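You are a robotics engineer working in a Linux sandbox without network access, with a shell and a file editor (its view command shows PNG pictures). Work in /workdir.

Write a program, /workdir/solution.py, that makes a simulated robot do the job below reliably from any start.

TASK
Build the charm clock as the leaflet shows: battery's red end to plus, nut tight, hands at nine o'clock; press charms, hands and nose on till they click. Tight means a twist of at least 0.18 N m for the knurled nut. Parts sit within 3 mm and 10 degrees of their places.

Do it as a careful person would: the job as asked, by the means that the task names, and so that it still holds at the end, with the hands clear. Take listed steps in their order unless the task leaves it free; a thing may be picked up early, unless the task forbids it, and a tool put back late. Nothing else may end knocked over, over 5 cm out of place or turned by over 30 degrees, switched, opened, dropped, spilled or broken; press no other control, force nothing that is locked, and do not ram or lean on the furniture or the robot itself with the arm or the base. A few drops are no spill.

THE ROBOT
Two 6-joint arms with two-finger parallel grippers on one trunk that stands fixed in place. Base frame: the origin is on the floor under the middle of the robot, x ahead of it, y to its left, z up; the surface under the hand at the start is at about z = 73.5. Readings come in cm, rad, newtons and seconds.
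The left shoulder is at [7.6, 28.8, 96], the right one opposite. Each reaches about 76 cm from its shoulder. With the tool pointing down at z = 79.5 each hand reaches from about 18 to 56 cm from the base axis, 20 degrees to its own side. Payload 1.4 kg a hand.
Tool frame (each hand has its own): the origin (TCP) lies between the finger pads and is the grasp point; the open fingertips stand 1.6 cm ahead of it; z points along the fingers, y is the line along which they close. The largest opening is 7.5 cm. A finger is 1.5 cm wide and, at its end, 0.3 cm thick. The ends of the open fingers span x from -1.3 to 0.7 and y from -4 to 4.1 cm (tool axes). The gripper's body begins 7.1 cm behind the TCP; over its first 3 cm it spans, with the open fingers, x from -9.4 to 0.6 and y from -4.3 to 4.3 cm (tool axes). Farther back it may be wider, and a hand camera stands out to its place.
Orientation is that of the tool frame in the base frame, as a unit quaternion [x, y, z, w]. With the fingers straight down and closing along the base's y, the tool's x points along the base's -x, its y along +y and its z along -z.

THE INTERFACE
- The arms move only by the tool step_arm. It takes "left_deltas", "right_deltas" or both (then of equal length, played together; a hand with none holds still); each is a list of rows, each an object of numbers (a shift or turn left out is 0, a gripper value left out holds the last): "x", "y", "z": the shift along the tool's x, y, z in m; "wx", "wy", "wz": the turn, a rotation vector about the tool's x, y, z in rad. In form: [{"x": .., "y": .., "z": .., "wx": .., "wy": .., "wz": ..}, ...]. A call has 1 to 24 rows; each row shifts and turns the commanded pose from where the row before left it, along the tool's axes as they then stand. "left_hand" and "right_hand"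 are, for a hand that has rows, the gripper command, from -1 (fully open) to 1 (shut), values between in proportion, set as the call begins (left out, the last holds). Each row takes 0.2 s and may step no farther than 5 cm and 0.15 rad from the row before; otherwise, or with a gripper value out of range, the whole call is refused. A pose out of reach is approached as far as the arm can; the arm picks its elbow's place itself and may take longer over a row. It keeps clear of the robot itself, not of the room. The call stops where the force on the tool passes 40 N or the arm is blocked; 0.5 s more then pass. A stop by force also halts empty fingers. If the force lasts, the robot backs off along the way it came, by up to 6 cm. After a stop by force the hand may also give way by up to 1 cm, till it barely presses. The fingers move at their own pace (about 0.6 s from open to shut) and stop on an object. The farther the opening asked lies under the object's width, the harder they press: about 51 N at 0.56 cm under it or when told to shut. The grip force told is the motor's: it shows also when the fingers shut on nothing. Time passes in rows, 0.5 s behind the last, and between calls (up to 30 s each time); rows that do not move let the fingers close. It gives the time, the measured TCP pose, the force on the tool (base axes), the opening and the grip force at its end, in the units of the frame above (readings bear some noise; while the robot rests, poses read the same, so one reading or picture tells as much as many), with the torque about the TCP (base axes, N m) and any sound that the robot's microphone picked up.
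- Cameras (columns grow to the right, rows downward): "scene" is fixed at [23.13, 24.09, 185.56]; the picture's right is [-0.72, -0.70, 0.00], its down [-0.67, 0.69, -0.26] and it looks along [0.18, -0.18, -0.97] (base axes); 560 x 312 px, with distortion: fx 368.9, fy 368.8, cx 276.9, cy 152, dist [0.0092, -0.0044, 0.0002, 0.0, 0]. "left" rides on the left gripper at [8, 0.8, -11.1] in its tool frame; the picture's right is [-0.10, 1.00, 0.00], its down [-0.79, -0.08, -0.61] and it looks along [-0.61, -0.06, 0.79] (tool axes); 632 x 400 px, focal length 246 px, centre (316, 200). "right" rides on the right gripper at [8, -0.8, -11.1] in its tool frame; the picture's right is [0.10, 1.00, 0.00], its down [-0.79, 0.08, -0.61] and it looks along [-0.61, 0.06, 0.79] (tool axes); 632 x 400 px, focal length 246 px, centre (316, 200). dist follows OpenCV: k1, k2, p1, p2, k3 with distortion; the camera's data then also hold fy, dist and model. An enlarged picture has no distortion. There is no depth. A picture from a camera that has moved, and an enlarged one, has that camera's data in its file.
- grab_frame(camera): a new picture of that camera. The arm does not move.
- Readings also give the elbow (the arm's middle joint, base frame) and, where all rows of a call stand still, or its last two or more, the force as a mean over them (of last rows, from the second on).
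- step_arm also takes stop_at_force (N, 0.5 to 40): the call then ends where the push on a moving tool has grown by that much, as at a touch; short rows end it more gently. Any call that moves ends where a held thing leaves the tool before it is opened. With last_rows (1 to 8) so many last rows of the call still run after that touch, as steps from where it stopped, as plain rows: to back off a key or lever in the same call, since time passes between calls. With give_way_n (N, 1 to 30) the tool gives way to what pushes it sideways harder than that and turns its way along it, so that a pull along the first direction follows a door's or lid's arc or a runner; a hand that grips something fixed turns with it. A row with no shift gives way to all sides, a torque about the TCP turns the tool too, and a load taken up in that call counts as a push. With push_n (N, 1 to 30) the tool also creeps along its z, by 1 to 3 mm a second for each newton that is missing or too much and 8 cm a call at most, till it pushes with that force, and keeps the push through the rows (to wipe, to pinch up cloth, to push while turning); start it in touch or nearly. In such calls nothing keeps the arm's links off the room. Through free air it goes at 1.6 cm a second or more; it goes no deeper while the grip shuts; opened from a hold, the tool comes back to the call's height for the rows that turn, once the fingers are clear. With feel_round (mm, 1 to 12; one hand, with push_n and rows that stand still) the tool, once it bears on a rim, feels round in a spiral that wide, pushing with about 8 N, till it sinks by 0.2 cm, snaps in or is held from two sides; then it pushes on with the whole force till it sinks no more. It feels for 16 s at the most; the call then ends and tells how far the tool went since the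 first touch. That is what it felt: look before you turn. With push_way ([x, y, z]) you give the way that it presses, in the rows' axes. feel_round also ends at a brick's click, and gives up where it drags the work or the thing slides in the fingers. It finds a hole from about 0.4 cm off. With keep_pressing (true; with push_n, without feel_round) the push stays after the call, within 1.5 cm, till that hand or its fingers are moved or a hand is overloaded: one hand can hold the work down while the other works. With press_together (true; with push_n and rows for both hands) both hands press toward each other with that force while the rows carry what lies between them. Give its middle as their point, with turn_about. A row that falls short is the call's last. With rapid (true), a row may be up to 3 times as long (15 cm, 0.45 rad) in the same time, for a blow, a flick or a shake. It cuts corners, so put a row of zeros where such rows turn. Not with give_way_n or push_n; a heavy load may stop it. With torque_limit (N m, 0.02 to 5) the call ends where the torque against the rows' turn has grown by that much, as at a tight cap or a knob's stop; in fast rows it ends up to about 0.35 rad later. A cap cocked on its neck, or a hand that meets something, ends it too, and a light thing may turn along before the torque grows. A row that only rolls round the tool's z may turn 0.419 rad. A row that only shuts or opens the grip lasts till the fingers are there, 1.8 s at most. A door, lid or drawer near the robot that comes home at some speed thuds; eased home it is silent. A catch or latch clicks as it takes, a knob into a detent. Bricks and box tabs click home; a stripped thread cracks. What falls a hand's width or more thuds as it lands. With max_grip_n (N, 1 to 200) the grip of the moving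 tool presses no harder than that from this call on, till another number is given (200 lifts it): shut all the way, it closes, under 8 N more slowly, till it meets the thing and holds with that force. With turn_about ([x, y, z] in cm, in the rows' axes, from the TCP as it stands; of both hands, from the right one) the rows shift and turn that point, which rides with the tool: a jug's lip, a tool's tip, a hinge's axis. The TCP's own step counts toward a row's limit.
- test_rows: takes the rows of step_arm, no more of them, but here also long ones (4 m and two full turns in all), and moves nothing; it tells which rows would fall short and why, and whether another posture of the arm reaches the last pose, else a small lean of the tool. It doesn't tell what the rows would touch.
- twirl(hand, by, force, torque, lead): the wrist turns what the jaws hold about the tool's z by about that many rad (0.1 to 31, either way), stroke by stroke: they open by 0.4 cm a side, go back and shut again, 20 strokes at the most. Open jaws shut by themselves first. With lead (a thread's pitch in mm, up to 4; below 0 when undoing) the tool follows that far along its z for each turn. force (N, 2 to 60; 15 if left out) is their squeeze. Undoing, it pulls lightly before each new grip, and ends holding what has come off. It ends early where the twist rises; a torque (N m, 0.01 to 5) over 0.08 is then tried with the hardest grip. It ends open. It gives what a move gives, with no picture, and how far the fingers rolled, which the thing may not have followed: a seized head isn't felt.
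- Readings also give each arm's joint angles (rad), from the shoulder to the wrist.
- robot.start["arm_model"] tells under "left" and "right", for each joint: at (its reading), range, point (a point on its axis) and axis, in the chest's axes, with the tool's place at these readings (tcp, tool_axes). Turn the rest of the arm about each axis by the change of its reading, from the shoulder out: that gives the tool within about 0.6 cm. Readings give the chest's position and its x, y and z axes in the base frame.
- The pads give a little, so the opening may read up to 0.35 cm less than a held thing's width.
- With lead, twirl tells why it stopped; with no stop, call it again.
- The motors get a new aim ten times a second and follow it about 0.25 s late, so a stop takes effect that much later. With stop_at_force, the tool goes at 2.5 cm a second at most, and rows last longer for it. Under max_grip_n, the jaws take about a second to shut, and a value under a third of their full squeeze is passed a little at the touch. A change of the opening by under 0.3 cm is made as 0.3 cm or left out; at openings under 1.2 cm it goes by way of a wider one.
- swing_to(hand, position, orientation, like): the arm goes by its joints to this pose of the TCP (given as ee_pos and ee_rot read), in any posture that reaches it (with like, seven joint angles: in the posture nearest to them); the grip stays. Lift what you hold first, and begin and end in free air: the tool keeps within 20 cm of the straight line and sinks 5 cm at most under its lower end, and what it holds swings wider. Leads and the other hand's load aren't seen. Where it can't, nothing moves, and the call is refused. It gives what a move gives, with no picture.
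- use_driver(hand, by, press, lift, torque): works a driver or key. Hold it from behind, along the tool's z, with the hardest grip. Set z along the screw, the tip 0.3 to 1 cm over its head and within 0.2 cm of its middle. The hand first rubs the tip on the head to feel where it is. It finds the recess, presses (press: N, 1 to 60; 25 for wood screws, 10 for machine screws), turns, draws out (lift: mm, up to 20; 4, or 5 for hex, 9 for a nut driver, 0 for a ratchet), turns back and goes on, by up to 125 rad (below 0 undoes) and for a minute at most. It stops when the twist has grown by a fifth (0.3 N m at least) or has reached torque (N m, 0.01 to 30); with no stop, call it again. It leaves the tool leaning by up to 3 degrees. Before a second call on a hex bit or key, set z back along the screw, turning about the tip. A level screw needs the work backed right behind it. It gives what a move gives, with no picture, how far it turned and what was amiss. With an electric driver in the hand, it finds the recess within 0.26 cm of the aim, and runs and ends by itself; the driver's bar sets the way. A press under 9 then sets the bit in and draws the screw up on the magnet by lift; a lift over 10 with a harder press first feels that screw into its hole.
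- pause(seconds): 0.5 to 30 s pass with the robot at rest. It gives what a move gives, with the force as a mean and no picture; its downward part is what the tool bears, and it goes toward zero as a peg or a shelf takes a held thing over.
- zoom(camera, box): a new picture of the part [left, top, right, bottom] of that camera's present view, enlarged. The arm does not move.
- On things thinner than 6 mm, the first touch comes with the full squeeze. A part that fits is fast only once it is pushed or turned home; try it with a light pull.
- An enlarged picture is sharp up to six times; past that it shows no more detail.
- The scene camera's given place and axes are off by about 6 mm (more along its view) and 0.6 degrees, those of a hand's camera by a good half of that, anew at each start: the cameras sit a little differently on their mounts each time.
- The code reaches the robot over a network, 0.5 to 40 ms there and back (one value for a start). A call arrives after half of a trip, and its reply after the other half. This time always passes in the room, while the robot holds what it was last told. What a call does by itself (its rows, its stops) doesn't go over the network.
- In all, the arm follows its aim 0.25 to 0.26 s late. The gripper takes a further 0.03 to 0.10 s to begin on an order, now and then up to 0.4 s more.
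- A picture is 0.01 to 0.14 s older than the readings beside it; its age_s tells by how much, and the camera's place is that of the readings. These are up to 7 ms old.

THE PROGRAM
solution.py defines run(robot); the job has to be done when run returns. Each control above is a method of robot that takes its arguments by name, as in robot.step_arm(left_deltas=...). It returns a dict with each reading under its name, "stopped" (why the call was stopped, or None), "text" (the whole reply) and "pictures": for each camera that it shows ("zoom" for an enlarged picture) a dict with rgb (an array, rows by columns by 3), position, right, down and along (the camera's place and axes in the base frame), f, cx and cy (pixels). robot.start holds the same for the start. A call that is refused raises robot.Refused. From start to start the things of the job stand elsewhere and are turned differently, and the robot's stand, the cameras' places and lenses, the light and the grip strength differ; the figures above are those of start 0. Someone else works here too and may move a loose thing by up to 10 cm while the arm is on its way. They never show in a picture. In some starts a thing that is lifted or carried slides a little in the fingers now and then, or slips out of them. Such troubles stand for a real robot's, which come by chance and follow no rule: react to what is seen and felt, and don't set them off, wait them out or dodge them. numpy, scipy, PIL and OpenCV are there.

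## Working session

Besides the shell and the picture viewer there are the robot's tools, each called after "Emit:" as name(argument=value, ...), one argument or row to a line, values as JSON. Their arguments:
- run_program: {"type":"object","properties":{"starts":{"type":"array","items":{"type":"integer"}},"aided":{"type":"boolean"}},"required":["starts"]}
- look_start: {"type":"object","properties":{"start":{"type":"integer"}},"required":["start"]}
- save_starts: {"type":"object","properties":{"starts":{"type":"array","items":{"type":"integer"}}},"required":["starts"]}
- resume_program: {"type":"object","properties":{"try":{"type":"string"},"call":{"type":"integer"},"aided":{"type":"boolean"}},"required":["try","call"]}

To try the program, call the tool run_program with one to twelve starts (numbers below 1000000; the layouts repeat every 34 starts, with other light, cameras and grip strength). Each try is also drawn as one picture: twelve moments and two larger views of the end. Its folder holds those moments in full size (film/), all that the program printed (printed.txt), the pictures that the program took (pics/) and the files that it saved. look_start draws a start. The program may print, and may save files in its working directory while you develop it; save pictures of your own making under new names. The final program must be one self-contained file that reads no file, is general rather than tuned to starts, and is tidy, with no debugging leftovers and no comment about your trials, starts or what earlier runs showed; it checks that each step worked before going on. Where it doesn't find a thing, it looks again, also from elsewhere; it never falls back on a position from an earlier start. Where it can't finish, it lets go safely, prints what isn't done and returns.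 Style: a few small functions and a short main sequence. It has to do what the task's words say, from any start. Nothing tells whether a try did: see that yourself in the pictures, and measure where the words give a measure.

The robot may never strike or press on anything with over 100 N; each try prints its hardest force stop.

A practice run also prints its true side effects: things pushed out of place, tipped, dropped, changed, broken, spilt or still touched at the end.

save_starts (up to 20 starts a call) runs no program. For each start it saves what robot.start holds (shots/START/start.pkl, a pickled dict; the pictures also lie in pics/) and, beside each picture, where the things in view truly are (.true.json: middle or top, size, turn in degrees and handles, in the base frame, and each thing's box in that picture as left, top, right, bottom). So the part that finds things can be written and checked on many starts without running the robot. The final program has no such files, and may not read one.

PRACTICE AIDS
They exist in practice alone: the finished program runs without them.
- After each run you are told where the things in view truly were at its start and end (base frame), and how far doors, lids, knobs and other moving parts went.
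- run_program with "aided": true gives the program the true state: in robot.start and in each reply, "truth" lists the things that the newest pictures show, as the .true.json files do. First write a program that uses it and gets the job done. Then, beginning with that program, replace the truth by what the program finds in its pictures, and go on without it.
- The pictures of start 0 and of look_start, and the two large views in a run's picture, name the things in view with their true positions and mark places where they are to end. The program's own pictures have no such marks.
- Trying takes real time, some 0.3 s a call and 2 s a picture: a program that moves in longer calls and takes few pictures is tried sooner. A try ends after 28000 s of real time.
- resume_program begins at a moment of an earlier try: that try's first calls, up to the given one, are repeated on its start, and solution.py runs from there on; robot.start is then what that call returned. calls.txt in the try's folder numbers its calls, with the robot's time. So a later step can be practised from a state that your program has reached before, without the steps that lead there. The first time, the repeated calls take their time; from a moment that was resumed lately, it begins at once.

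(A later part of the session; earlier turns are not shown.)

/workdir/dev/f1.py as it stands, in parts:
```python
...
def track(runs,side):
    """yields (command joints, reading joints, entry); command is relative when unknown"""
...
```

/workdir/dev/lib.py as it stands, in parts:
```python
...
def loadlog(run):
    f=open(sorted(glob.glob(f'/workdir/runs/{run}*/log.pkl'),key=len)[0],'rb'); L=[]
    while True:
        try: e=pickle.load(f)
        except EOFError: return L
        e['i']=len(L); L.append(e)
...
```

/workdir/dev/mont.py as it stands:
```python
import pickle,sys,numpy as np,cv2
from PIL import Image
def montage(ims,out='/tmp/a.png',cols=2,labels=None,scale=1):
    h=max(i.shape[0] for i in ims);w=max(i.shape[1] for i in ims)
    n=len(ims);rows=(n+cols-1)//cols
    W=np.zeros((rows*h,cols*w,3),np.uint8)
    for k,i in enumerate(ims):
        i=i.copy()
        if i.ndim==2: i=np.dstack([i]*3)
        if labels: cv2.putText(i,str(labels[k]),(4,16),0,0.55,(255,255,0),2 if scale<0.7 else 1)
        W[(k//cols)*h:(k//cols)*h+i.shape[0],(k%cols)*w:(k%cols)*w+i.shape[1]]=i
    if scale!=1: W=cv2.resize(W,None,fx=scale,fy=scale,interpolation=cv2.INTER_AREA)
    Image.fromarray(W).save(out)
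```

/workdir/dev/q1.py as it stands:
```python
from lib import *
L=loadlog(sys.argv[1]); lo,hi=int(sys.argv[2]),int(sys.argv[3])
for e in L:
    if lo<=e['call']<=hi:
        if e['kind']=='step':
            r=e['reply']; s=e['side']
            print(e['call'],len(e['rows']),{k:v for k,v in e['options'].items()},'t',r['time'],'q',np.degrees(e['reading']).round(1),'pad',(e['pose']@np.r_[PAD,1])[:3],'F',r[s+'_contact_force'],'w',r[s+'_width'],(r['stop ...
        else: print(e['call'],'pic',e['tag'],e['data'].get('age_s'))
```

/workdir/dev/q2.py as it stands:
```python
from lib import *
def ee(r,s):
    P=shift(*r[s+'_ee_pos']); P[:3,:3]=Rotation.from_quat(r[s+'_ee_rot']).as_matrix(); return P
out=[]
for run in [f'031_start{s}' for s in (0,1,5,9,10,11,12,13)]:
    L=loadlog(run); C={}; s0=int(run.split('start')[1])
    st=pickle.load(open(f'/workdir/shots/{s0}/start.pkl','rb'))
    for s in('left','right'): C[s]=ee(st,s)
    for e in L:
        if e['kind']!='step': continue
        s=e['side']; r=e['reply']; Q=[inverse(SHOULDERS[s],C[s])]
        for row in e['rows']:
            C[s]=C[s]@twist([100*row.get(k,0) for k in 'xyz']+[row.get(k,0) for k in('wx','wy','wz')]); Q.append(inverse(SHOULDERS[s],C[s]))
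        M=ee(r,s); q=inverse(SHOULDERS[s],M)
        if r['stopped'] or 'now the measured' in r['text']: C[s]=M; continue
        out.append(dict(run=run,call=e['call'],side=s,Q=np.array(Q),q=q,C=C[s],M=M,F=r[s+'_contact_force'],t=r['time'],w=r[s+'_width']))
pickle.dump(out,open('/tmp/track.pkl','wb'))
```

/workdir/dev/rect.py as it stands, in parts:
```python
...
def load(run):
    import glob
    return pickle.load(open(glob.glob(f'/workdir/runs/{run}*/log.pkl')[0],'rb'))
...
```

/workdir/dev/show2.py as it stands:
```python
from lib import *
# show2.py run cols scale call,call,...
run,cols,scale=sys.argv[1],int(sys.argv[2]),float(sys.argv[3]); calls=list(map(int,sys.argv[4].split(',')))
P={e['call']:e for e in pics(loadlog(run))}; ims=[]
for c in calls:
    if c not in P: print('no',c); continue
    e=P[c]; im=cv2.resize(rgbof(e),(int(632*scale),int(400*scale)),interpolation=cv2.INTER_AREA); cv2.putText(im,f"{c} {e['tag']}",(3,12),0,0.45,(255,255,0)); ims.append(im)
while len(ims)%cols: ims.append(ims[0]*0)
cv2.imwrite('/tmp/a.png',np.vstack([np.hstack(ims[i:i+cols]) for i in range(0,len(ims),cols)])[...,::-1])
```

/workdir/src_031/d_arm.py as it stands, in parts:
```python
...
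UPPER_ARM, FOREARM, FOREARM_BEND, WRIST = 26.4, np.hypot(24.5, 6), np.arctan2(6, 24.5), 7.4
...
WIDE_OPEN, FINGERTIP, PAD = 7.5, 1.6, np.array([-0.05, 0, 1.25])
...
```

```bash
cd /workdir; awk -F'[][]' '$2>=1560 && $2<=1600' runs/031_start9/text.txt | cut -c1-170 | head -24; echo; grep -E "nut" runs/031_start11/text.txt | head -20 | cut -c1-170; echo; python dev/q1.py 2>/dev/null; cd dev; python q1.py 031_start9 123 128 | cut -c1-220;  python q1.py 031_start9 1108 1116 | cut -c1-220; python q1.py 031_start0 972 980 | cut -c1-220
```

```text
[1560]    press 16 [-3.2, 0.1, 23.4] True
[1565] clock 0.94 [ 0.06  0.01  0.15  0.22 -0.2  -0.14] z -0.07
[1566] truth [] [50.21  7.1  80.23] -93.65
[1566] SNAP minute hand
[1566] STEP 17 nose
[1566] route nose [57.68 18.18] 15.14 left [38. 20.] pitch -30.0 width 1.74
[1569] hover nose 0.71 0.38 0.02 [ 0.45  0.9  -0.34] -5.02 z -0.35
[1572]    round 0.02 by reading [0.16 0.1  3.16] seen [0.16 0.08 3.16]
[1573] TROUBLE the nose is out of reach
[1577] clock 0.93 [-0.05 -0.06 -0.01 -0.04 -0.17  0.11] z -0.08
[1587] route nose [57.5  19.43] 0.66 left final pitch -12.0 width 1.74
[1589] hover nose 0.58 0.36 0.02 [ 0.64 -0.38 -0.28] 4.87 z -0.29
[1592]    round 0.32 by reading [0.13 0.03 0.33] seen [0.22 0.08 0.34]
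[1596]    round 0.52 by reading [-0.08  0.08 -0.31] seen [-0.03  0.14 -0.27]
[1600]    round 0.53 by reading [-0.04 -0.06 -0.12] seen [ 0.03 -0.1  -0.08]

[87] LOOSE ['battery', 'blue bear', 'dial', 'green bear', 'heart', 'heart', 'heart', 'heart', 'hour hand', 'minute hand', 'nose', 'nut', 'red bear', 'star', 'star', 'star
[87] route nut [62.41 -2.07] 2.02 right [34. 14.] pitch 42.0 width 2.5
[89] hover nut 0.84 0.55 0.85 [-0.14  0.08 -0.21] -4.95 z -0.19
[204] STEP 2 nut
[204] TROUBLE the nut is out of reach
[217] route nut [62.26 -2.35] 12.36 right [42. 16.] pitch 48.0 width 2.5
[219] hover nut 0.84 0.52 0.82 [ 0.01  0.37 -0.16] -1.57 z -0.18
[223] TROUBLE the nut is out of reach
[238] route nut [62.14 -2.34] 12.36 right [42. 16.] pitch 48.0 width 2.5
[240] hover nut 0.8 0.63 0.06 [0.89 0.67 0.22] 4.51 z 0.2
[244] route nut [63.16 -1.58] 2.67 left [50. 16.] pitch 51.0 width 2.5
[249] hover nut 0.65 0.31 0.04 [-0.96 -0.27  0.13] -0.22 z -0.05
[264] held nut [0.95] [ 0.01  0.    0.13  0.01 -0.03 -0.2 ] 2.38
[267] held nut [0.57] [-0.01  0.04  0.    0.44 -0.01  0.11] 2.38
[271] route nut [49.9  16.17] 0.15 left final pitch 12.0 width 2.5
[273] hover nut 0.86 0.59 0.87 [ 0.06 -0.1   0.04] 5.0 z 0.04
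[288] held nut [0.79] [-0.3  -0.06 -0.17  0.03  0.43 -0.45] 2.41
[292] held nut [0.6] [ 0.03 -0.   -0.02 -0.03 -0.04 -0.93] 2.39
[298]    MISS nut left aim [0. 0.] miss [-2.75 -1.76 35.44] tips 0.47
[303] held nut [0.59] [ 0.01  0.    0.06  0.   -0.19 -0.57] 2.39

123 pic round 0.052
124 6 {} t 254.7 q [-15.8  72.3  38.4  36.8  22.9  24. ] pad [67.   17.85 79.09] F [3.1, -0.1, -0.2] w 2.82  ["left joints allow a turn about the tool's z of: [2.443, -1.571]"]
125 3 {} t 256.2 q [-15.8  71.8  39.8  36.1  23.   24. ] pad [66.8  17.92 78.83] F [-0.6, 0.9, 0.8] w 2.82  ["left joints allow a turn about the tool's z of: [2.443, -1.571]"]
126 13 {} t 259.3 q [-15.7  71.6  23.6  52.5  23.   23.9] pad [66.52 18.08 86.16] F [3.3, -1.3, 0.3] w 2.82  ["left joints allow a turn about the tool's z of: [0.175, -1.571]"]
127 12 {'left_hand': -1.0} t 262.8 q [-26.8  29.4  80.8  58.5  -1.8  -7.8] pad [42.16 10.77 90.89] F [-1.6, 1.7, -1.9] w 7.5 stopped in row 12 (left hand): the arm w ["left joints allow a turn about the tool's z of: [1.9
128 7 {'left_hand': -1.0} t 264.7 q [-27.   30.   77.3  59.1  -1.9  -8. ] pad [43.29 10.   92.14] F [-2.4, 1.2, -1.5] w 7.5  ["left joints allow a turn about the tool's z of: [1.92, -2.269]"]
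1108 6 {} t 1970.7 q [30.7 64.  54.4 28.6  6.4  9. ] pad [57.02  1.95 78.28] F [0.5, 0.9, 0.3] w 2.32  ["right joints allow a turn about the tool's z of: [2.269, -1.92]"]
1109 6 {} t 1972.4 q [30.6 64.6 53.3 29.3  6.7  9. ] pad [57.09  2.01 78.22] F [-2.3, -0.1, 2.1] w 2.32  ["right joints allow a turn about the tool's z of: [2.269, -1.92]"]
1110 5 {} t 1973.9 q [30.6 64.7 53.3 29.5  6.7  8.8] pad [57.01  1.98 78.15] F [-0.5, -0.4, 4.9] w 2.32  ["right joints allow a turn about the tool's z of: [2.269, -1.92]"]
1111 pic clock 0.03
1112 7 {} t 1976.0 q [30.6 64.7 53.3 29.7  6.7  8.8] pad [56.93  1.93 78.03] F [-1.9, -1.0, 10.8] w 2.32  ["right joints allow a turn about the tool's z of: [2.269, -1.92]"]
1113 10 {} t 1979.0 q [30.6 65.  52.7 29.9  6.9  8.7] pad [57.03  2.07 78.12] F [-0.8, -0.2, 3.1] w 2.32 stopped in row 10 (right hand): the arm  ["right joints allow a turn about the tool's z of: [2.269, -1.92]"]
1114 3 {} t 1980.1 q [30.6 64.9 52.8 29.7  6.9  8.7] pad [57.05  2.06 78.16] F [0.1, 0.2, 1.9] w 2.32  ["right joints allow a turn about the tool's z of: [2.269, -1.92]"]
1115 3 {} t 1981.2 q [30.6 64.9 52.8 29.7  6.9  8.7] pad [57.05  2.06 78.16] F [1.8, 0.2, 1.1] w 2.32  ["right joints allow a turn about the tool's z of: [2.269, -1.92]"]
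1116 3 {'right_hand': 0.16799999999999993} t 1982.6 q [30.6 65.  52.7 29.9  6.9  8.7] pad [57.03  2.05 78.15] F [1.1, 1.1, 0.0] w 3.12  ["right joints allow a turn about the tool's z of: [2.269, -1.92]"]
972 8 {} t 1765.7 q [ -3.1  71.1  30.9  55.5  -8.2 -22.5] pad [ 63.58 -34.35  79.27] F [-5.7, 0.4, -0.4] w 2.88  ["right joints allow a turn about the tool's z of: [1.571, -2.443]"]
973 10 {'right_hand': 0.23199999999999998} t 1768.2 q [ -3.1  73.6  34.5  48.9  -8.3 -22.4] pad [ 64.12 -34.4   75.58] F [-5.0, 0.7, 0.4] w 2.88  ["right joints allow a turn about the tool's z of: [1.571, -2.443]"]
974 7 {} t 1770.1 q [ -3.1  75.   34.8  47.8  -8.6 -22.1] pad [ 63.93 -34.5   74.14] F [1.7, -0.8, 1.0] w 2.88  ["right joints allow a turn about the tool's z of: [1.571, -2.443]"]
975 pic round 0.023
976 8 {} t 1772.4 q [ -3.1  74.7  34.2  56.4  -8.8 -22. ] pad [ 60.52 -34.34  74.44] F [-12.0, 1.2, -0.4] w 2.88  ["right joints allow a turn about the tool's z of: [1.571, -2.443]"]
977 7 {'right_hand': 0.23199999999999998} t 1773.7 q [ -3.1  73.8  36.6  54.9  -8.7 -21.9] pad [ 60.35 -34.33  74.24] F [3.5, 0.8, -0.8] w 2.88 stopped in row 4 (right hand): the arm w ["right joints allow a turn about t
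978 3 {} t 1774.8 q [ -3.1  74.5  36.   55.7  -8.7 -21.9] pad [ 60.06 -34.31  73.86] F [4.4, 0.7, -0.9] w 2.88  ["right joints allow a turn about the tool's z of: [1.571, -2.443]"]
979 19 {} t 1779.2 q [ -3.   64.1  30.2  70.7  -8.7 -22.1] pad [ 58.68 -34.21  85.49] F [0.1, -0.4, -1.4] w 2.88  ["right joints allow a turn about the tool's z of: [1.571, -2.443]"]
980 17 {} t 1783.1 q [-60.    3.9  98.6  72.2  -1.2   3.6] pad [ 19.97 -51.91  97.14] F [0.4, -1.6, 0.6] w 2.88  ["right joints allow a turn about the tool's z of: [2.269, -2.094]"]
```

```bash
cd /workdir/dev; awk -F'[][]' '$2>=953 && $2<=1000' ../runs/031_start0/text.txt | cut -c1-250 | head -30; python show2.py 031_start0 3 0.8 956,959,963,967,971,975
```

```text
[953] truth [([45.5, 1.4, 79.8], [79.4, 80.3], -92.0, 0)] [45.36 -0.39 79.5 ] -1.85
[953] SNAP hour hand
[953] STEP 16 minute hand
[953] route minute hand [ 62.77 -34.31] 1.38 right [ 34. -20.] pitch 24.0 width 1.48
[956] hover minute hand 1.0 0.38 0.99 [ 0.34 -0.08 -0.1 ] 0.07 z -0.06
[959]    round 0.99 by reading [0.19 0.1  0.8 ] seen [0.13 0.06 0.81]
[960] route minute hand [ 63.17 -34.36] 1.38 right [ 34. -20.] pitch 24.0 width 1.48
[962] hover minute hand 0.99 0.38 0.99 [0.14 0.01 0.2 ] -0.21 z 0.15
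[965]    round 1.0 by reading [0.22 0.03 0.64] seen [0.3  0.12 0.82]
[966] route minute hand [ 63.22 -34.45] 1.62 right [ 34. -20.] pitch 18.0 width 1.48
[968] hover minute hand 0.98 0.41 0.87 [ 0.6  -0.01  0.02] -0.23 z -0.0
[971]    round 0.82 by reading [-0.21  0.04 -0.15] seen [-0.27  0.01 -0.12]
[975]    round 0.74 by reading [ 0.05 -0.07 -0.08] seen [-0.05 -0.18 -0.15]
[977]    >> stopped in row 4 (right hand): the arm was blocked (hand on something outside); the commanded pose is now the measured one
[977] TROUBLE the right arm met something: stopped in row 4 (right hand): the arm was blocked (hand on something outside); the commanded pose is now the measured one
[982] clock 0.89 [-0.    0.01 -0.12  0.11 -0.04  0.05] z -0.02
[982] route minute hand [ 63.98 -34.32] 1.64 right [ 34. -20.] pitch 24.0 width 1.48
[985] hover minute hand 1.0 0.41 0.99 [-0.54 -0.04  0.08] -0.22 z 0.11
[988]    round 0.9 by reading [-0.01  0.26 -0.29] seen [ 0.2   0.3  -0.13]
[992]    round 0.96 by reading [ 0.  -0.2 -0. ] seen [ 0.09 -0.2   0.04]
[995] gripped 1.39 1.48 [-0.03 -0.13  0.08] 46.2
[996] held minute hand [0.89] [-0.01 -0.04  0.11 -0.24 -0.   -1.43] 1.39
[996]    grasp error [ 0.02 -0.16 -0.07] tips 0.18
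[999] held minute hand [0.94] [ 0.02 -0.09 -0.05 -0.29 -0.07  0.16] 1.39
[1000] put [-0.32 -0.1  -0.24] [-0.8, -0.8, 0.3]
no 963
no 967
```

View /workdir/start0/pics/000_scene.png

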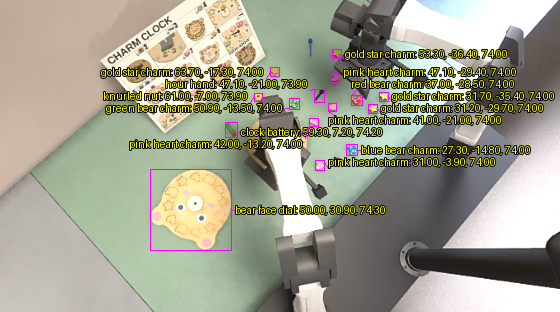

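```bash
cd /workdir/dev; cat > q6.py <<'E'
from lib import *
O=pickle.load(open('/tmp/track.pkl','rb'))
for o in O:
    if o['run']==sys.argv[1] and (int(sys.argv[2])<=o['call']<=int(sys.argv[3])):
        print(o['call'],'t',o['t'],len(o['Q'])-1,'cmd',np.degrees(o['Q'][-1][1:4]).round(1),'meas',np.degrees(o['q'][1:4]).round(1),'C',(o['C']@np.r_[PAD,1])[:3],'M',(o['M']@np.r_[PAD,1])[:3],'elbow',np.degrees(o['Q'][:,2]).round(0)[-9:],o['F'])
E
python q6.py 031_start0 954 996; python - <<'E'
from lib import *
L=loadlog('031_start0')
for e in L:
    if e['call'] in(976,977) and e['kind']=='step': print(e['reply']['text'])
E
```

```text
954 t 1737.6 24 cmd [59.7 37.1 59.9] meas [60.4 35.5 60.5] C [ 62.67 -29.99  87.82] M [ 62.85 -29.62  87.88] elbow [38. 38. 38. 37. 37. 37. 37. 37. 37.] [-4.7, 0.1, -0.9]
955 t 1739.6 7 cmd [62.4 51.3 43.3] meas [64.2 49.8 43.8] C [ 63.2  -33.48  79.37] M [ 63.15 -33.17  78.34] elbow [37. 37. 37. 46. 49. 51. 51. 51.] [3.4, 0.4, -0.5]
957 t 1742.0 7 cmd [63.7 53.5 38.8] meas [64.5 52.1 39.7] C [ 63.46 -34.54  77.39] M [ 63.56 -34.27  77.28] elbow [51. 52. 52. 52. 53. 53. 53. 53.] [1.7, 0.4, 0.1]
958 t 1744.0 7 cmd [64.6 54.  37. ] meas [64.8 54.1 36.9] C [ 63.73 -33.4   76.52] M [ 63.65 -33.75  76.27] elbow [53. 54. 54. 54. 54. 54. 54. 54.] [2.2, -0.2, 0.0]
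960 t 1745.8 6 cmd [60.6 50.4 44.5] meas [61.6 50.9 43.9] C [ 63.58 -33.42  81.48] M [ 63.27 -33.64  80.23] elbow [54. 53. 52. 51. 50. 50. 50.] [-0.3, -0.7, -0.3]
961 t 1749.9 12 cmd [64.  48.8 44.4] meas [65.5 47.8 44.9] C [ 63.43 -33.56  79.02] M [ 63.24 -33.67  78.09] elbow [36. 35. 34. 33. 43. 46. 49. 49. 49.] [3.7, -0.5, -0.3]
963 t 1751.7 4 cmd [64.5 51.7 39.7] meas [65.9 50.8 40.5] C [ 63.83 -34.01  77.5 ] M [ 63.51 -33.92  76.61] elbow [49. 50. 51. 52. 52.] [2.1, -0.6, 0.5]
964 t 1753.6 7 cmd [65.4 52.5 37.8] meas [66.1 51.4 38.7] C [ 63.88 -34.26  76.43] M [ 63.86 -34.07  76.3 ] elbow [52. 52. 52. 52. 52. 52. 52. 52.] [1.8, 0.5, -0.7]
966 t 1755.4 6 cmd [60.5 47.8 45.1] meas [62.1 48.2 44.6] C [ 64.49 -34.3   82.93] M [ 64.16 -34.1   81.24] elbow [52. 52. 51. 49. 48. 48. 48.] [-1.2, 0.0, -0.8]
967 t 1759.2 12 cmd [68.7 38.2 50.6] meas [68.9 36.7 51.4] C [ 63.6  -34.42  79.26] M [ 63.85 -34.39  79.77] elbow [35. 35. 34. 34. 34. 36. 38. 38. 38.] [-0.4, 0.1, 1.2]
969 t 1761.5 7 cmd [73.  36.8 47.5] meas [73.8 36.1 47.9] C [ 64.28 -34.16  76.15] M [ 64.09 -34.3   75.67] elbow [38. 38. 38. 38. 38. 37. 37. 37.] [2.3, -0.8, -0.2]
970 t 1763.4 7 cmd [73.1 38.5 46.4] meas [73.9 37.1 47. ] C [ 63.89 -34.02  75.25] M [ 64.03 -34.11  75.14] elbow [37. 37. 38. 38. 39. 39. 39. 39.] [3.3, 0.2, 1.2]
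972 t 1765.7 8 cmd [70.8 31.7 54.8] meas [71.1 30.9 55.5] C [ 64.09 -34.05  80.29] M [ 64.01 -34.12  80.33] elbow [39. 38. 37. 36. 35. 33. 32. 32. 32.] [-5.7, 0.4, -0.4]
973 t 1768.2 10 cmd [73.5 35.  48.2] meas [73.6 34.5 48.9] C [ 64.63 -34.17  76.56] M [ 64.53 -34.16  76.66] elbow [33. 33. 33. 34. 34. 34. 35. 35. 35.] [-5.0, 0.7, 0.4]
974 t 1770.1 7 cmd [74.6 36.1 46.9] meas [75.  34.8 47.8] C [ 64.31 -33.93  75.06] M [ 64.36 -34.1   75.21] elbow [35. 35. 36. 36. 36. 36. 36. 36.] [1.7, -0.8, 1.0]
976 t 1772.4 8 cmd [73.4 28.2 55.5] meas [74.7 34.2 56.4] C [ 64.5  -33.95  79.57] M [ 60.97 -33.94  75.15] elbow [36. 35. 35. 33. 32. 30. 28. 28. 28.] [-12.0, 1.2, -0.4]
978 t 1774.8 3 cmd [73.8 36.6 54.9] meas [74.5 36.  55.7] C [ 60.79 -33.9   74.95] M [ 60.5  -33.9   74.53] elbow [37. 37. 37. 37.] [4.4, 0.7, -0.9]
979 t 1779.2 19 cmd [64.7 28.2 72.1] meas [64.1 30.2 70.7] C [ 59.16 -33.75  86.49] M [ 59.16 -33.74  86.19] elbow [28. 28. 28. 28. 28. 28. 28. 28. 28.] [0.1, -0.4, -1.4]
980 t 1783.1 17 cmd [ 4.4 98.7 72.5] meas [ 3.9 98.6 72.2] C [ 18.8  -53.62  97.08] M [ 18.92 -53.76  97.33] elbow [70. 74. 79. 84. 89. 94. 99. 99. 99.] [0.4, -1.6, 0.6]
981 t 1788.1 22 cmd [42.1 65.9 58.8] meas [41.9 66.2 58.4] C [42.2   0.98 88.13] M [42.18  0.84 88.17] elbow [73. 72. 71. 69. 68. 67. 66. 66. 66.] [-1.4, 1.5, 0.0]
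983 t 1794.1 21 cmd [ 7.2 95.  74.2] meas [ 6.3 97.  72.9] C [19.49 54.31 97.38] M [19.2  54.12 96.97] elbow [83. 85. 86. 88. 90. 93. 95. 95. 95.] [1.2, 0.7, 0.4]
984 t 1798.9 21 cmd [68.4 43.4 47.5] meas [67.6 43.4 47.1] C [ 63.39 -33.81  77.31] M [ 63.76 -34.07  78.1 ] elbow [44. 41. 37. 34. 37. 40. 43. 43. 43.] [3.1, -1.0, 0.0]
986 t 1800.7 4 cmd [67.  49.6 41.2] meas [67.1 48.8 41.5] C [ 63.55 -33.28  76.11] M [ 63.76 -33.4   76.39] elbow [43. 45. 48. 50. 50.] [3.4, 0.7, 0.0]
987 t 1802.6 7 cmd [68.7 51.1 38.9] meas [67.6 50.5 38.8] C [ 62.99 -34.24  73.95] M [ 63.78 -33.87  75.3 ] elbow [50. 50. 50. 51. 51. 51. 51. 51.] [1.8, -0.1, 0.3]
989 t 1804.5 6 cmd [64.8 46.5 46.3] meas [64.3 47.3 45.3] C [ 63.53 -34.24  79.4 ] M [ 63.74 -33.83  79.52] elbow [51. 50. 50. 48. 46. 46. 46.] [3.0, -0.1, -0.3]
990 t 1806.4 7 cmd [67.7 50.9 40.3] meas [65.5 50.8 40.2] C [ 62.76 -34.48  74.75] M [ 63.75 -34.14  77.05] elbow [46. 47. 48. 49. 49. 50. 51. 51.] [0.9, 0.6, 0.3]
991 t 1808.3 7 cmd [69.  51.8 38.7] meas [66.7 51.9 38. ] C [ 62.45 -34.66  73.22] M [ 63.58 -34.36  75.43] elbow [51. 51. 51. 52. 52. 52. 52. 52.] [-0.1, 0.5, 0.8]
993 t 1809.6 3 cmd [68.3 51.7 39.1] meas [66.6 52.1 38.3] C [ 62.68 -33.94  73.89] M [ 63.45 -34.03  75.42] elbow [52. 52. 52. 52.] [-2.4, 0.7, -0.1]
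994 t 1811.7 3 cmd [68.3 51.7 39.1] meas [66.9 51.5 38.6] C [ 62.68 -33.94  73.89] M [ 63.54 -34.01  75.43] elbow [52. 52. 52. 52.] [1.1, 0.0, 0.1]
995 t 1812.8 3 cmd [68.3 51.7 39.1] meas [67.  51.3 38.9] C [ 62.68 -33.94  73.89] M [ 63.49 -34.    75.45] elbow [52. 52. 52. 52.] [0.8, 0.3, 0.5]
time: 1772.4
left_ee_pos: [18.89, 53.38, 97.82]
left_ee_rot: [-0.483, 0.875, 0.014, 0.024]
left_contact_force: [-0.5, -0.6, -0.5]
left_mean force: [-0.01, 0.05, -0.03]
left_wrist_torque: [0.0, -0.03, -0.02]
left_width: 3.14
left_grip_force: 0.1
left_joint angles: [-1.058, 0.096, 0.0, 1.724, 1.265, 1.569, -0.052]
left_elbow: [8.2, 33.91, 122.3]
right_ee_pos: [60.62, -33.71, 76.33]
right_ee_rot: [0.223, 0.963, -0.054, 0.138]
right_contact_force: [-12.0, 1.2, -0.4]
right_mean force: [-14.18, 0.29, 0.6]
right_wrist_torque: [0.04, 0.01, 0.04]
right_width: 2.88
right_grip_force: 0.1
right_joint angles: [-0.051, 1.304, 0.0, 0.599, 0.983, 1.724, 0.384]
right_elbow: [33.4, -31.4, 102.99]
right joints allow a turn about the tool's z of: [1.571, -2.443]
chest position: [-0.01, 0.0, 96.01]
chest axes: [[1.0, 0.0, 0.0001], [0.0, 1.0, 0.0], [-0.0001, 0.0, 1.0]]
time: 1773.7
left_ee_pos: [18.89, 53.38, 97.82]
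left_ee_rot: [-0.482, 0.875, 0.015, 0.025]
left_contact_force: [0.1, -0.6, 0.1]
left_wrist_torque: [0.0, -0.01, 0.0]
left_width: 3.14
left_grip_force: 0.0
left_joint angles: [-1.058, 0.096, 0.0, 1.724, 1.264, 1.569, -0.052]
left_elbow: [8.2, 33.91, 122.3]
right_ee_pos: [60.44, -33.68, 76.13]
right_ee_rot: [0.222, 0.964, -0.053, 0.138]
right_contact_force: [3.5, 0.8, -0.8]
right_wrist_torque: [-0.01, -0.01, 0.03]
right_width: 2.88
right_grip_force: 0.1
right_joint angles: [-0.051, 1.29, 0.0, 0.635, 0.962, 1.723, 0.382]
right_elbow: [33.3, -31.41, 103.3]
right joints allow a turn about the tool's z of: [1.571, -2.443]
chest position: [-0.01, 0.0, 96.01]
chest axes: [[1.0, 0.0, 0.0], [0.0, 1.0, 0.0], [0.0, 0.0, 1.0]]
stops so far: 1
stopped in row 4 (right hand): the arm was blocked (hand on something outside); the commanded pose is now the measured one
```

```bash
cd /workdir/dev; sed -e "s/for run in .*/for run in [f'031_start{s}' for s in (0,1,5,9,10,11,12,13)]+[f'029_start{s}' for s in (0,1,4,5,6,7,8,9,10,11,12)]:/" -e "s/C={}; s0/C={}; clean={'left':True,'right':True}; s0/" -e "s/C\[s\]=M; continue/C[s]=M; clean[s]=False; continue/" -e "s/out.append(dict(/out.append(dict(clean=clean[s],/" q2.py > q2b.py; python q2b.py; cat > q7.py <<'E'
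from lib import *
O=[o for o in pickle.load(open('/tmp/track.pkl','rb')) if o['clean']]
print(len(O))
bend=np.array([o['Q'][-1][2]-FOREARM_BEND for o in O]); E=np.degrees([(o['Q'][-1]-o['q']) for o in O]); 
for lo,hi in zip([0,.2,.3,.4,.5,.6,.8,1.2],[.2,.3,.4,.5,.6,.8,1.2,3]):
    m=(bend>=lo)&(bend<hi)
    if m.sum(): print(lo,hi,m.sum(),*[np.percentile(E[m,j],[1,10,50,90,99]).round(1) for j in(1,2,3)])
n=0
for o,e in zip(O,E):
    if abs(e[1:4]).max()>3.5 and n<30: n+=1; print(o['run'],o['call'],o['side'],len(o['Q'])-1,'from',np.degrees(o['Q'][0][1:4]).round(1),'cmd',np.degrees(o['Q'][-1][1:4]).round(1),'err',e[1:4].round(1),'z',round(o['M'][2,3],1),o['F'])
E
python q7.py
```

```text
6837
0 0.2 13 [-1.4 -1.1  1.   2.2  3.6] [-5.9 -4.5 -1.   1.3  3. ] [-1.8 -1.6  0.3  2.4  3.1]
0.2 0.3 78 [-3.8 -2.   0.3  2.2  3.1] [-6.1 -4.2 -0.   1.9  5.2] [-2.9 -1.5 -0.3  2.2  3. ]
0.3 0.4 249 [-3.8 -1.5  0.6  2.5  6.5] [-5.4 -3.6 -0.7  2.1  5.9] [-3.3 -1.2  0.2  1.7  3. ]
0.4 0.5 371 [-3.  -1.5  0.6  2.3  5.6] [-4.6 -3.2 -0.3  1.5  4.2] [-2.5 -1.2  0.   1.3  2.4]
0.5 0.6 592 [-3.  -1.2  0.4  2.   5. ] [-3.4 -2.1 -0.2  1.3  3.5] [-1.8 -1.   0.1  1.4  3.1]
0.6 0.8 1827 [-2.3 -1.   0.8  3.8  9.3] [-3.1 -1.6  0.1  2.2  4.6] [-2.2 -1.1  0.   1.7  5.7]
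0.8 1.2 2003 [-1.8 -1.   0.8  4.6  9. ] [-2.2 -1.1  0.2  1.9  4.2] [-4.  -1.4 -0.1  1.1  4. ]
1.2 3 1704 [-2.1 -1.1 -0.   1.   7.2] [-2.  -0.7  0.2  1.   2.7] [-1.3 -0.7 -0.1  0.6  2.2]
031_start0 491 right 6 from [51.7 79.8 48. ] cmd [54.  81.1 47.7] err [ 5.   3.  -0.6] z 79.0 [0.8, 0.1, 16.2]
031_start0 593 right 6 from [55.5 72.4 51. ] cmd [58.  73.6 50.4] err [ 4.6  3.6 -1.2] z 78.9 [1.2, -0.9, 16.2]
031_start0 594 right 5 from [58.  73.6 50.4] cmd [59.8 74.6 49.9] err [ 6.3  4.2 -1.3] z 78.6 [2.5, 1.1, 22.0]
031_start0 624 right 9 from [63.7 58.9 41.2] cmd [66.9 60.6 44.8] err [5.8 4.7 5.7] z 79.5 [-0.2, 1.5, 16.9]
031_start0 687 right 6 from [65.  51.1 50.9] cmd [66.9 52.2 52.1] err [4.  2.5 1.9] z 80.0 [-2.7, -0.4, 10.6]
031_start0 688 right 8 from [66.9 52.2 52.1] cmd [69.8 54.  53.7] err [6.6 4.4 3.4] z 79.7 [0.8, 1.2, 20.0]
031_start0 689 right 6 from [69.8 54.  53.7] cmd [71.9 55.3 54.8] err [8.1 6.  3.9] z 79.3 [-1.0, 0.8, 24.1]
031_start0 700 right 8 from [66.4 50.9 52.3] cmd [69.4 52.5 54. ] err [5.7 3.5 3.2] z 79.5 [0.2, -0.7, 16.5]
031_start0 727 right 6 from [44.3 96.  41.7] cmd [46.6 97.3 42.1] err [4.9 3.  1.3] z 78.7 [2.7, 1.5, 19.7]
031_start0 753 right 5 from [52.7 76.6 49.9] cmd [54.3 77.6 50.8] err [3.6 2.6 1.2] z 79.3 [-0.5, 0.1, 11.6]
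031_start0 754 right 7 from [54.3 77.6 50.8] cmd [56.9 79.1 51.9] err [6.1 3.4 3.1] z 78.9 [2.8, -1.8, 25.2]
031_start0 797 right 7 from [61.6 60.  34. ] cmd [63.5 61.4 36.8] err [3.9 2.7 4. ] z 79.9 [1.4, 1.0, 12.3]
031_start0 798 right 9 from [63.5 61.4 36.8] cmd [66.6 63.5 40.8] err [6.6 4.7 7.6] z 79.4 [-1.5, -0.5, 17.3]
031_start0 824 right 7 from [54.7 73.7 52.2] cmd [57.4 75.3 53.6] err [4.9 3.4 2.5] z 79.1 [2.3, -0.3, 17.0]
031_start0 859 right 6 from [48.5 86.4 44.4] cmd [50.8 87.7 44. ] err [ 4.8  3.4 -0.1] z 78.9 [3.3, 1.3, 18.1]
031_start0 866 right 15 from [41.1 80.4 52.4] cmd [72.9 29.3 47.6] err [ 0.9 -4.3  2.3] z 80.2 [-2.6, -0.9, 0.0]
031_start0 915 right 9 from [51.9 82.5 30.1] cmd [54.7 84.3 33.9] err [6.  4.1 6.1] z 79.6 [0.5, -0.1, 17.7]
031_start0 947 right 7 from [60.5 57.5 58.9] cmd [63.2 59.  59.4] err [5.  2.9 1.9] z 80.9 [2.2, 2.5, 16.2]
031_start0 976 right 8 from [74.6 36.1 46.9] cmd [73.4 28.2 55.5] err [-1.3 -6.  -0.9] z 76.3 [-12.0, 1.2, -0.4]
031_start1 174 left 7 from [85.4 25.9 31.7] cmd [86.2 26.7 29.6] err [-1.5  5.2 -3.2] z 75.7 [-0.2, -0.1, 0.4]
031_start1 180 left 3 from [85.8 26.8 29.4] cmd [85.1 27.1 29.3] err [-2.   3.6 -1.4] z 75.5 [2.2, 0.8, 2.2]
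031_start1 181 left 3 from [85.1 27.1 29.3] cmd [85.1 27.1 29.3] err [-2.1  4.  -2.2] z 75.6 [-0.8, -0.1, 0.4]
031_start1 182 left 3 from [85.1 27.1 29.3] cmd [85.1 27.1 29.3] err [-2.   4.  -2.4] z 75.6 [0.4, -0.3, 0.0]
031_start1 184 left 8 from [85.1 27.1 29.3] cmd [78.9 29.1 33.1] err [-3.   3.9 -1.9] z 79.3 [2.3, 0.1, -1.5]
031_start1 456 right 5 from [62.9 53.  47.7] cmd [63.9 53.7 48.6] err [ 3.5 -0.2  0.6] z 80.6 [-0.9, 0.3, 9.6]
031_start1 458 right 6 from [63.9 53.7 48.6] cmd [65.8 54.8 50. ] err [5.2 1.  1.9] z 80.4 [-3.3, -1.6, 12.1]
031_start1 459 right 8 from [65.8 54.8 50. ] cmd [68.7 56.6 52.2] err [8.2 2.  4.6] z 80.1 [-2.4, -1.4, 20.3]
031_start1 460 right 7 from [68.7 56.6 52.2] cmd [70.9 58.  53.7] err [9.8 3.6 5.6] z 79.7 [-1.7, 0.9, 25.1]
031_start5 140 left 7 from [79.8 29.8 36.1] cmd [86.2 23.4 37. ] err [ 2.1 -3.5  2.3] z 76.2 [1.5, 0.4, 0.2]
031_start5 185 right 7 from [71.2 45.5 57.3] cmd [74.2 46.8 57.9] err [5. 2. 1.] z 76.4 [0.9, 2.5, 14.5]
```

```bash
cd /workdir/dev; cat > q7.py <<'E'
from lib import *
O=[o for o in pickle.load(open('/tmp/track.pkl','rb')) if o['clean']]
E=np.degrees([(o['Q'][-1]-o['q']) for o in O]); n=0
for o,e in zip(O,E):
    d=((o['M']-o['C'])@np.r_[PAD,1])[:3]
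    if norm(d)>2.3 and o['F'][2]<4 and n<40: n+=1; print(o['run'],o['call'],o['side'],len(o['Q'])-1,'from',np.degrees(o['Q'][0][1:4]).round(1),'cmd',np.degrees(o['Q'][-1][1:4]).round(1),'err',e[1:4].round(1),'M-C',d.round(1),'z',round(o['M'][2,3],1),o['F'])
E
python q7.py
```

```text
031_start0 976 right 8 from [74.6 36.1 46.9] cmd [73.4 28.2 55.5] err [-1.3 -6.  -0.9] M-C [-3.5  0.  -4.4] z 76.3 [-12.0, 1.2, -0.4]
031_start5 747 right 5 from [65.3 50.3 34. ] cmd [66.5 51.  35.6] err [ 2.7 -0.4  2.2] M-C [1.4 0.7 2.7] z 79.8 [-2.3, -1.1, 3.6]
031_start9 103 right 8 from [76.7 40.6 22.3] cmd [72.3 38.6 28. ] err [-2.6  1.4 -1.2] M-C [-0.6 -0.2 -2.2] z 77.7 [0.5, -0.6, -1.2]
031_start9 761 right 6 from [76.3 37.8 63.7] cmd [71.7 34.3 70.4] err [-3.8  3.  -1. ] M-C [ 0.  -0.9 -2.3] z 80.5 [0.8, 0.3, 0.2]
031_start9 769 right 8 from [80.8 31.1 67.5] cmd [74.9 30.8 72.1] err [-3.1  1.4 -0.3] M-C [-0.1 -1.2 -2.3] z 79.0 [-0.4, 0.5, -0.7]
031_start9 773 right 8 from [78.3 33.8 64. ] cmd [74.4 29.6 71.3] err [-4.7  4.2 -2.1] M-C [-0.2 -1.  -2.5] z 79.8 [4.2, 0.8, -0.8]
031_start9 777 right 6 from [78.  38.  62.3] cmd [73.5 35.2 68.8] err [-3.6  2.8 -0.8] M-C [-0.1 -0.7 -2.2] z 78.4 [2.2, 0.0, -0.4]
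031_start9 797 right 8 from [64.6 54.8 40.3] cmd [60.9 51.2 46.9] err [-3.3  0.7  0.1] M-C [-0.3 -1.  -2.6] z 78.7 [2.1, 1.4, -0.9]
031_start9 970 right 5 from [64.  43.  61.3] cmd [61.8 46.9 57.9] err [-2.  -0.7  0.8] M-C [ 0.  -1.1 -2.1] z 79.9 [2.1, 2.3, -0.8]
031_start9 980 right 8 from [63.  46.9 57.3] cmd [61.5 39.2 65.8] err [-3. -0.  0.] M-C [-0.3 -0.9 -2.7] z 82.9 [-0.5, 0.8, -1.5]
031_start9 1092 right 8 from [64.4 52.2 29. ] cmd [59.9 46.6 36.5] err [-2.8 -0.3  0.5] M-C [ 0.2 -1.1 -2.9] z 83.3 [0.0, -0.4, -1.0]
031_start9 1103 right 8 from [65.3 53.1 30.2] cmd [60.4 46.4 38.4] err [-2.9  0.6 -0.1] M-C [ 0.1 -0.9 -2.6] z 83.0 [1.3, 1.0, -0.9]
031_start12 872 right 8 from [58.2 55.9 44.3] cmd [55.6 50.  52.1] err [-3.6  1.9 -0.4] M-C [ 0.4 -0.5 -2.3] z 84.0 [0.1, 0.7, -0.3]
031_start12 980 right 10 from [69.6 37.  40.4] cmd [65.6 51.4 28. ] err [-3.7  3.1 -1.9] M-C [-0.1 -0.8 -2.2] z 76.8 [2.5, 0.4, -0.9]
031_start12 987 right 8 from [67.4 52.  26.2] cmd [63.4 48.9 32.7] err [-4.   2.8 -1.1] M-C [-0.  -0.6 -2.7] z 79.2 [-1.0, -0.9, -0.8]
031_start12 1037 right 6 from [71.3 43.8 35.2] cmd [67.7 40.  41.9] err [-3.8  3.2 -1.2] M-C [ 0.1 -0.8 -2.2] z 80.1 [-1.1, 0.3, -1.6]
029_start5 950 right 6 from [60.  56.5 51.7] cmd [57.5 54.1 55. ] err [-1.4 -2.2  1.6] M-C [-0.6 -0.6 -2.2] z 80.2 [-0.3, 0.3, -1.0]
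029_start5 1007 right 6 from [59.6 57.4 50.3] cmd [56.8 54.6 54.5] err [-0.8 -3.6  2.2] M-C [-0.8 -0.8 -2.3] z 80.4 [-0.3, -1.0, -0.5]
029_start5 1075 right 6 from [60.5 54.3 52.7] cmd [57.8 52.9 55.6] err [-0.9 -3.3  2.1] M-C [-0.7 -0.8 -2.3] z 80.3 [-0.4, -0.4, -1.3]
029_start5 1093 right 6 from [60.4 55.7 50.8] cmd [56.7 53.7 54.6] err [-1.  -3.2  2.1] M-C [-0.8 -0.6 -2.3] z 80.9 [-0.3, 0.2, -1.5]
029_start5 1108 right 6 from [58.5 56.9 50.4] cmd [56.2 55.9 53. ] err [-0.7 -3.4  2.5] M-C [-0.7 -0.6 -2.1] z 80.6 [0.1, -0.1, -0.9]
029_start5 1122 right 6 from [58.3 59.8 48.4] cmd [55.9 57.  52.2] err [-0.6 -3.8  2.9] M-C [-0.7 -0.6 -2.1] z 80.4 [0.6, 0.0, -0.5]
029_start5 1137 right 6 from [58.7 59.1 48.7] cmd [55.9 55.8 52.4] err [-0.7 -4.2  3. ] M-C [-0.9 -0.5 -2.5] z 80.5 [0.5, 0.0, -0.3]
029_start5 1152 right 6 from [58.1 60.7 47.8] cmd [55.6 56.8 52.1] err [-0.9 -3.2  2.1] M-C [-0.8 -0.8 -2.2] z 80.6 [-0.8, -0.4, -0.1]
029_start5 1168 right 6 from [59.  60.  46.8] cmd [55.6 58.4 51. ] err [-1.  -3.1  1.8] M-C [-0.7 -1.1 -2.2] z 79.9 [0.6, -1.4, -1.1]
029_start5 1183 right 6 from [57.9 60.9 47.1] cmd [55.1 57.7 51.1] err [-0.9 -3.5  2.2] M-C [-0.8 -0.9 -2.3] z 80.6 [0.2, 0.1, -0.5]
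029_start5 1184 right 3 from [55.1 57.7 51.1] cmd [55.1 57.7 51.1] err [-0.9 -3.4  2.2] M-C [-0.8 -0.8 -2.3] z 80.6 [-0.7, 0.1, -1.3]
029_start5 1201 right 4 from [49.3 84.8 37.9] cmd [47.1 82.7 40.2] err [-0.7 -3.2  2.2] M-C [-0.6 -1.3 -1.9] z 76.6 [-0.8, 0.9, -0.7]
029_start5 1210 right 4 from [49.8 85.2 36.9] cmd [47.2 84.  39.7] err [-0.7 -3.1  2. ] M-C [-1.  -1.1 -1.8] z 76.0 [0.2, -0.3, -1.4]
029_start5 1232 right 6 from [61.4 52.7 53.3] cmd [58.4 45.9 62.7] err [-1.  -3.4  2.1] M-C [-0.5 -1.  -2.4] z 82.7 [0.2, 0.0, -0.1]
029_start8 687 right 5 from [68.2 43.4 50.4] cmd [69.3 44.1 51.2] err [ 2.6 -0.3  1.4] M-C [1.1 0.8 2.4] z 79.2 [-0.3, 0.1, 3.7]
029_start12 203 left 4 from [69.  57.3 57.5] cmd [66.4 57.  61.2] err [0.8 0.7 1.8] M-C [2. 2. 1.] z 75.0 [2.4, 4.1, 3.6]
029_start12 206 left 4 from [67.9 57.5 58.8] cmd [68.7 52.6 61.6] err [ 1.6 -0.4  0.2] M-C [1.1 2.  1.3] z 75.0 [-2.6, 3.7, 2.0]
```

```bash
cd /workdir/dev; cat > q8.py <<'E'
from lib import *
import collections
O=[o for o in pickle.load(open('/tmp/track.pkl','rb')) if o['clean'] and o['M'][2,3]>81 and abs(o['F'][2])<4 and o['Q'][-1][2]>0.8]
G=collections.defaultdict(list)
for o in O: G[o['run'],o['side']].append(o)
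for k,v in sorted(G.items()):
    if len(v)<40: continue
    out=[]
    for j in range(5):
        X=[];Y=[]
        for o in v:
            Q=o['Q']; d=np.diff(Q[:,j]); nz=np.flatnonzero(norm(np.diff(Q,axis=0),axis=1)>1e-6)
            if len(nz)<2 or len(Q)-2-nz[-1]<1: continue
            last=d[nz[-3:]]
            if abs(last.sum())>0.03 and (np.sign(last)==np.sign(last[-1])).all(): X.append([np.sign(last[-1]),1]); Y.append(Q[-1,j]-o['q'][j])
        X,Y=np.array(X),np.array(Y)*1000
        if len(Y)<8: out.append('      -       '); continue
        c=np.linalg.lstsq(X,Y,rcond=None)[0]; out.append(f'{c[0]:5.1f}{c[1]:+5.1f}~{np.std(Y-X@c):4.1f}')
    print(k[0][:3],k[0][9:].ljust(2),k[1][0],len(v),' | '.join(out))
E
python q8.py
```

```text
029 0  l 53   3.5 +1.0~ 3.2 |  17.0 +5.2~ 7.5 |  13.3 -5.6~ 8.6 |   7.1 +2.3~ 6.5 |   8.0 +1.0~ 5.1
029 1  l 46   3.8 +0.2~ 1.8 |  13.6 -5.3~ 5.2 |   9.6 +4.5~ 6.0 |   5.7 -3.8~ 5.4 |   9.5 -1.5~ 1.5
029 10 l 90   3.9 -2.3~ 2.4 |  14.6 -0.7~ 6.1 |  11.0 -2.4~ 6.7 |   6.2 +0.4~ 4.8 |  10.4 +0.5~ 2.0
029 12 l 58   3.0 +0.5~ 1.7 |  12.9 -0.1~ 3.3 |  10.7 -2.3~ 4.0 |   8.1 -1.5~ 3.1 |   6.7 +0.3~ 2.5
029 4  l 67   3.8 +0.0~ 1.3 |  14.7 -1.5~ 7.7 |   8.3 -0.4~ 8.1 |   5.7 +3.2~ 9.5 |   6.8 +0.0~ 3.0
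029 4  r 69   2.3 -4.1~ 4.3 |  11.7 -0.6~12.8 |  10.8 -3.0~ 8.4 |   5.0 -0.7~ 7.0 |   4.2 +3.7~ 4.7
029 5  r 41   3.3 +0.5~ 2.7 |  15.6 +0.9~ 8.7 |  22.3-13.7~18.0 |  10.1 +9.1~12.8 |   7.2 +0.7~ 4.8
029 6  l 70   2.9 -1.6~ 2.1 |  15.5 -0.2~ 3.4 |   8.5 -4.1~ 8.9 |   3.7 +3.2~ 5.6 |   6.3 +1.2~ 2.3
029 6  r 65   1.9 +1.7~ 3.3 |  15.4 +2.5~ 9.9 |  13.0 -8.6~17.2 |   4.3 +4.0~ 7.4 |   8.9 +1.1~ 2.1
029 7  l 45   6.4 -1.2~ 1.9 |  13.3 +1.7~ 6.4 |  12.3 -2.1~ 9.7 |   9.9 +1.4~ 6.2 |   7.5 -0.9~ 2.4
029 8  l 84   3.8 -1.7~ 3.1 |  13.0 -0.4~ 9.7 |  12.5 -7.7~11.5 |   7.9 +2.0~ 8.9 |       -       
029 8  r 48   3.8 -2.1~ 3.9 |  12.4 -1.6~10.8 |  15.9 -7.1~20.0 |   8.8 +5.3~12.0 |       -       
029 9  l 73   5.0 +1.2~ 2.2 |  11.5 +0.1~ 2.8 |   8.7 -1.0~ 4.3 |  11.6 -4.8~ 5.3 |   6.9 +0.4~ 1.8
031 0  r 94   7.0 -1.7~ 6.3 |  13.8 -9.7~ 9.1 |   9.7 +4.7~ 9.1 |   6.6 -1.4~ 6.1 |   9.6 +1.3~ 3.3
031 1  l 41   4.3 -0.0~ 1.5 |  11.8 -0.2~ 4.0 |   6.9 +0.9~ 7.1 |   6.8 -2.0~ 5.2 |       -       
031 10 r 52   6.5 +0.6~ 2.8 |   7.6 -6.2~ 4.8 |   7.2 -0.6~ 6.5 |   9.0 +2.2~ 4.3 |   9.3 +4.6~ 4.1
031 11 l 73   2.4 -0.1~ 2.1 |  13.7 +1.9~ 4.1 |   8.4 -7.0~ 7.0 |   7.3 +7.0~ 4.3 |   7.8 +0.7~ 0.9
031 13 l 67   3.1 +0.4~ 2.1 |  14.7 -3.2~ 7.2 |   8.6 +3.0~11.3 |   7.4 -1.0~ 6.6 |   8.4 +0.7~ 3.0
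031 13 r 69   2.9 -1.1~ 1.9 |  11.5 +5.1~ 4.3 |   8.3 -6.9~ 6.8 |   7.0 +2.1~ 4.3 |   5.7 +0.7~ 3.7
```

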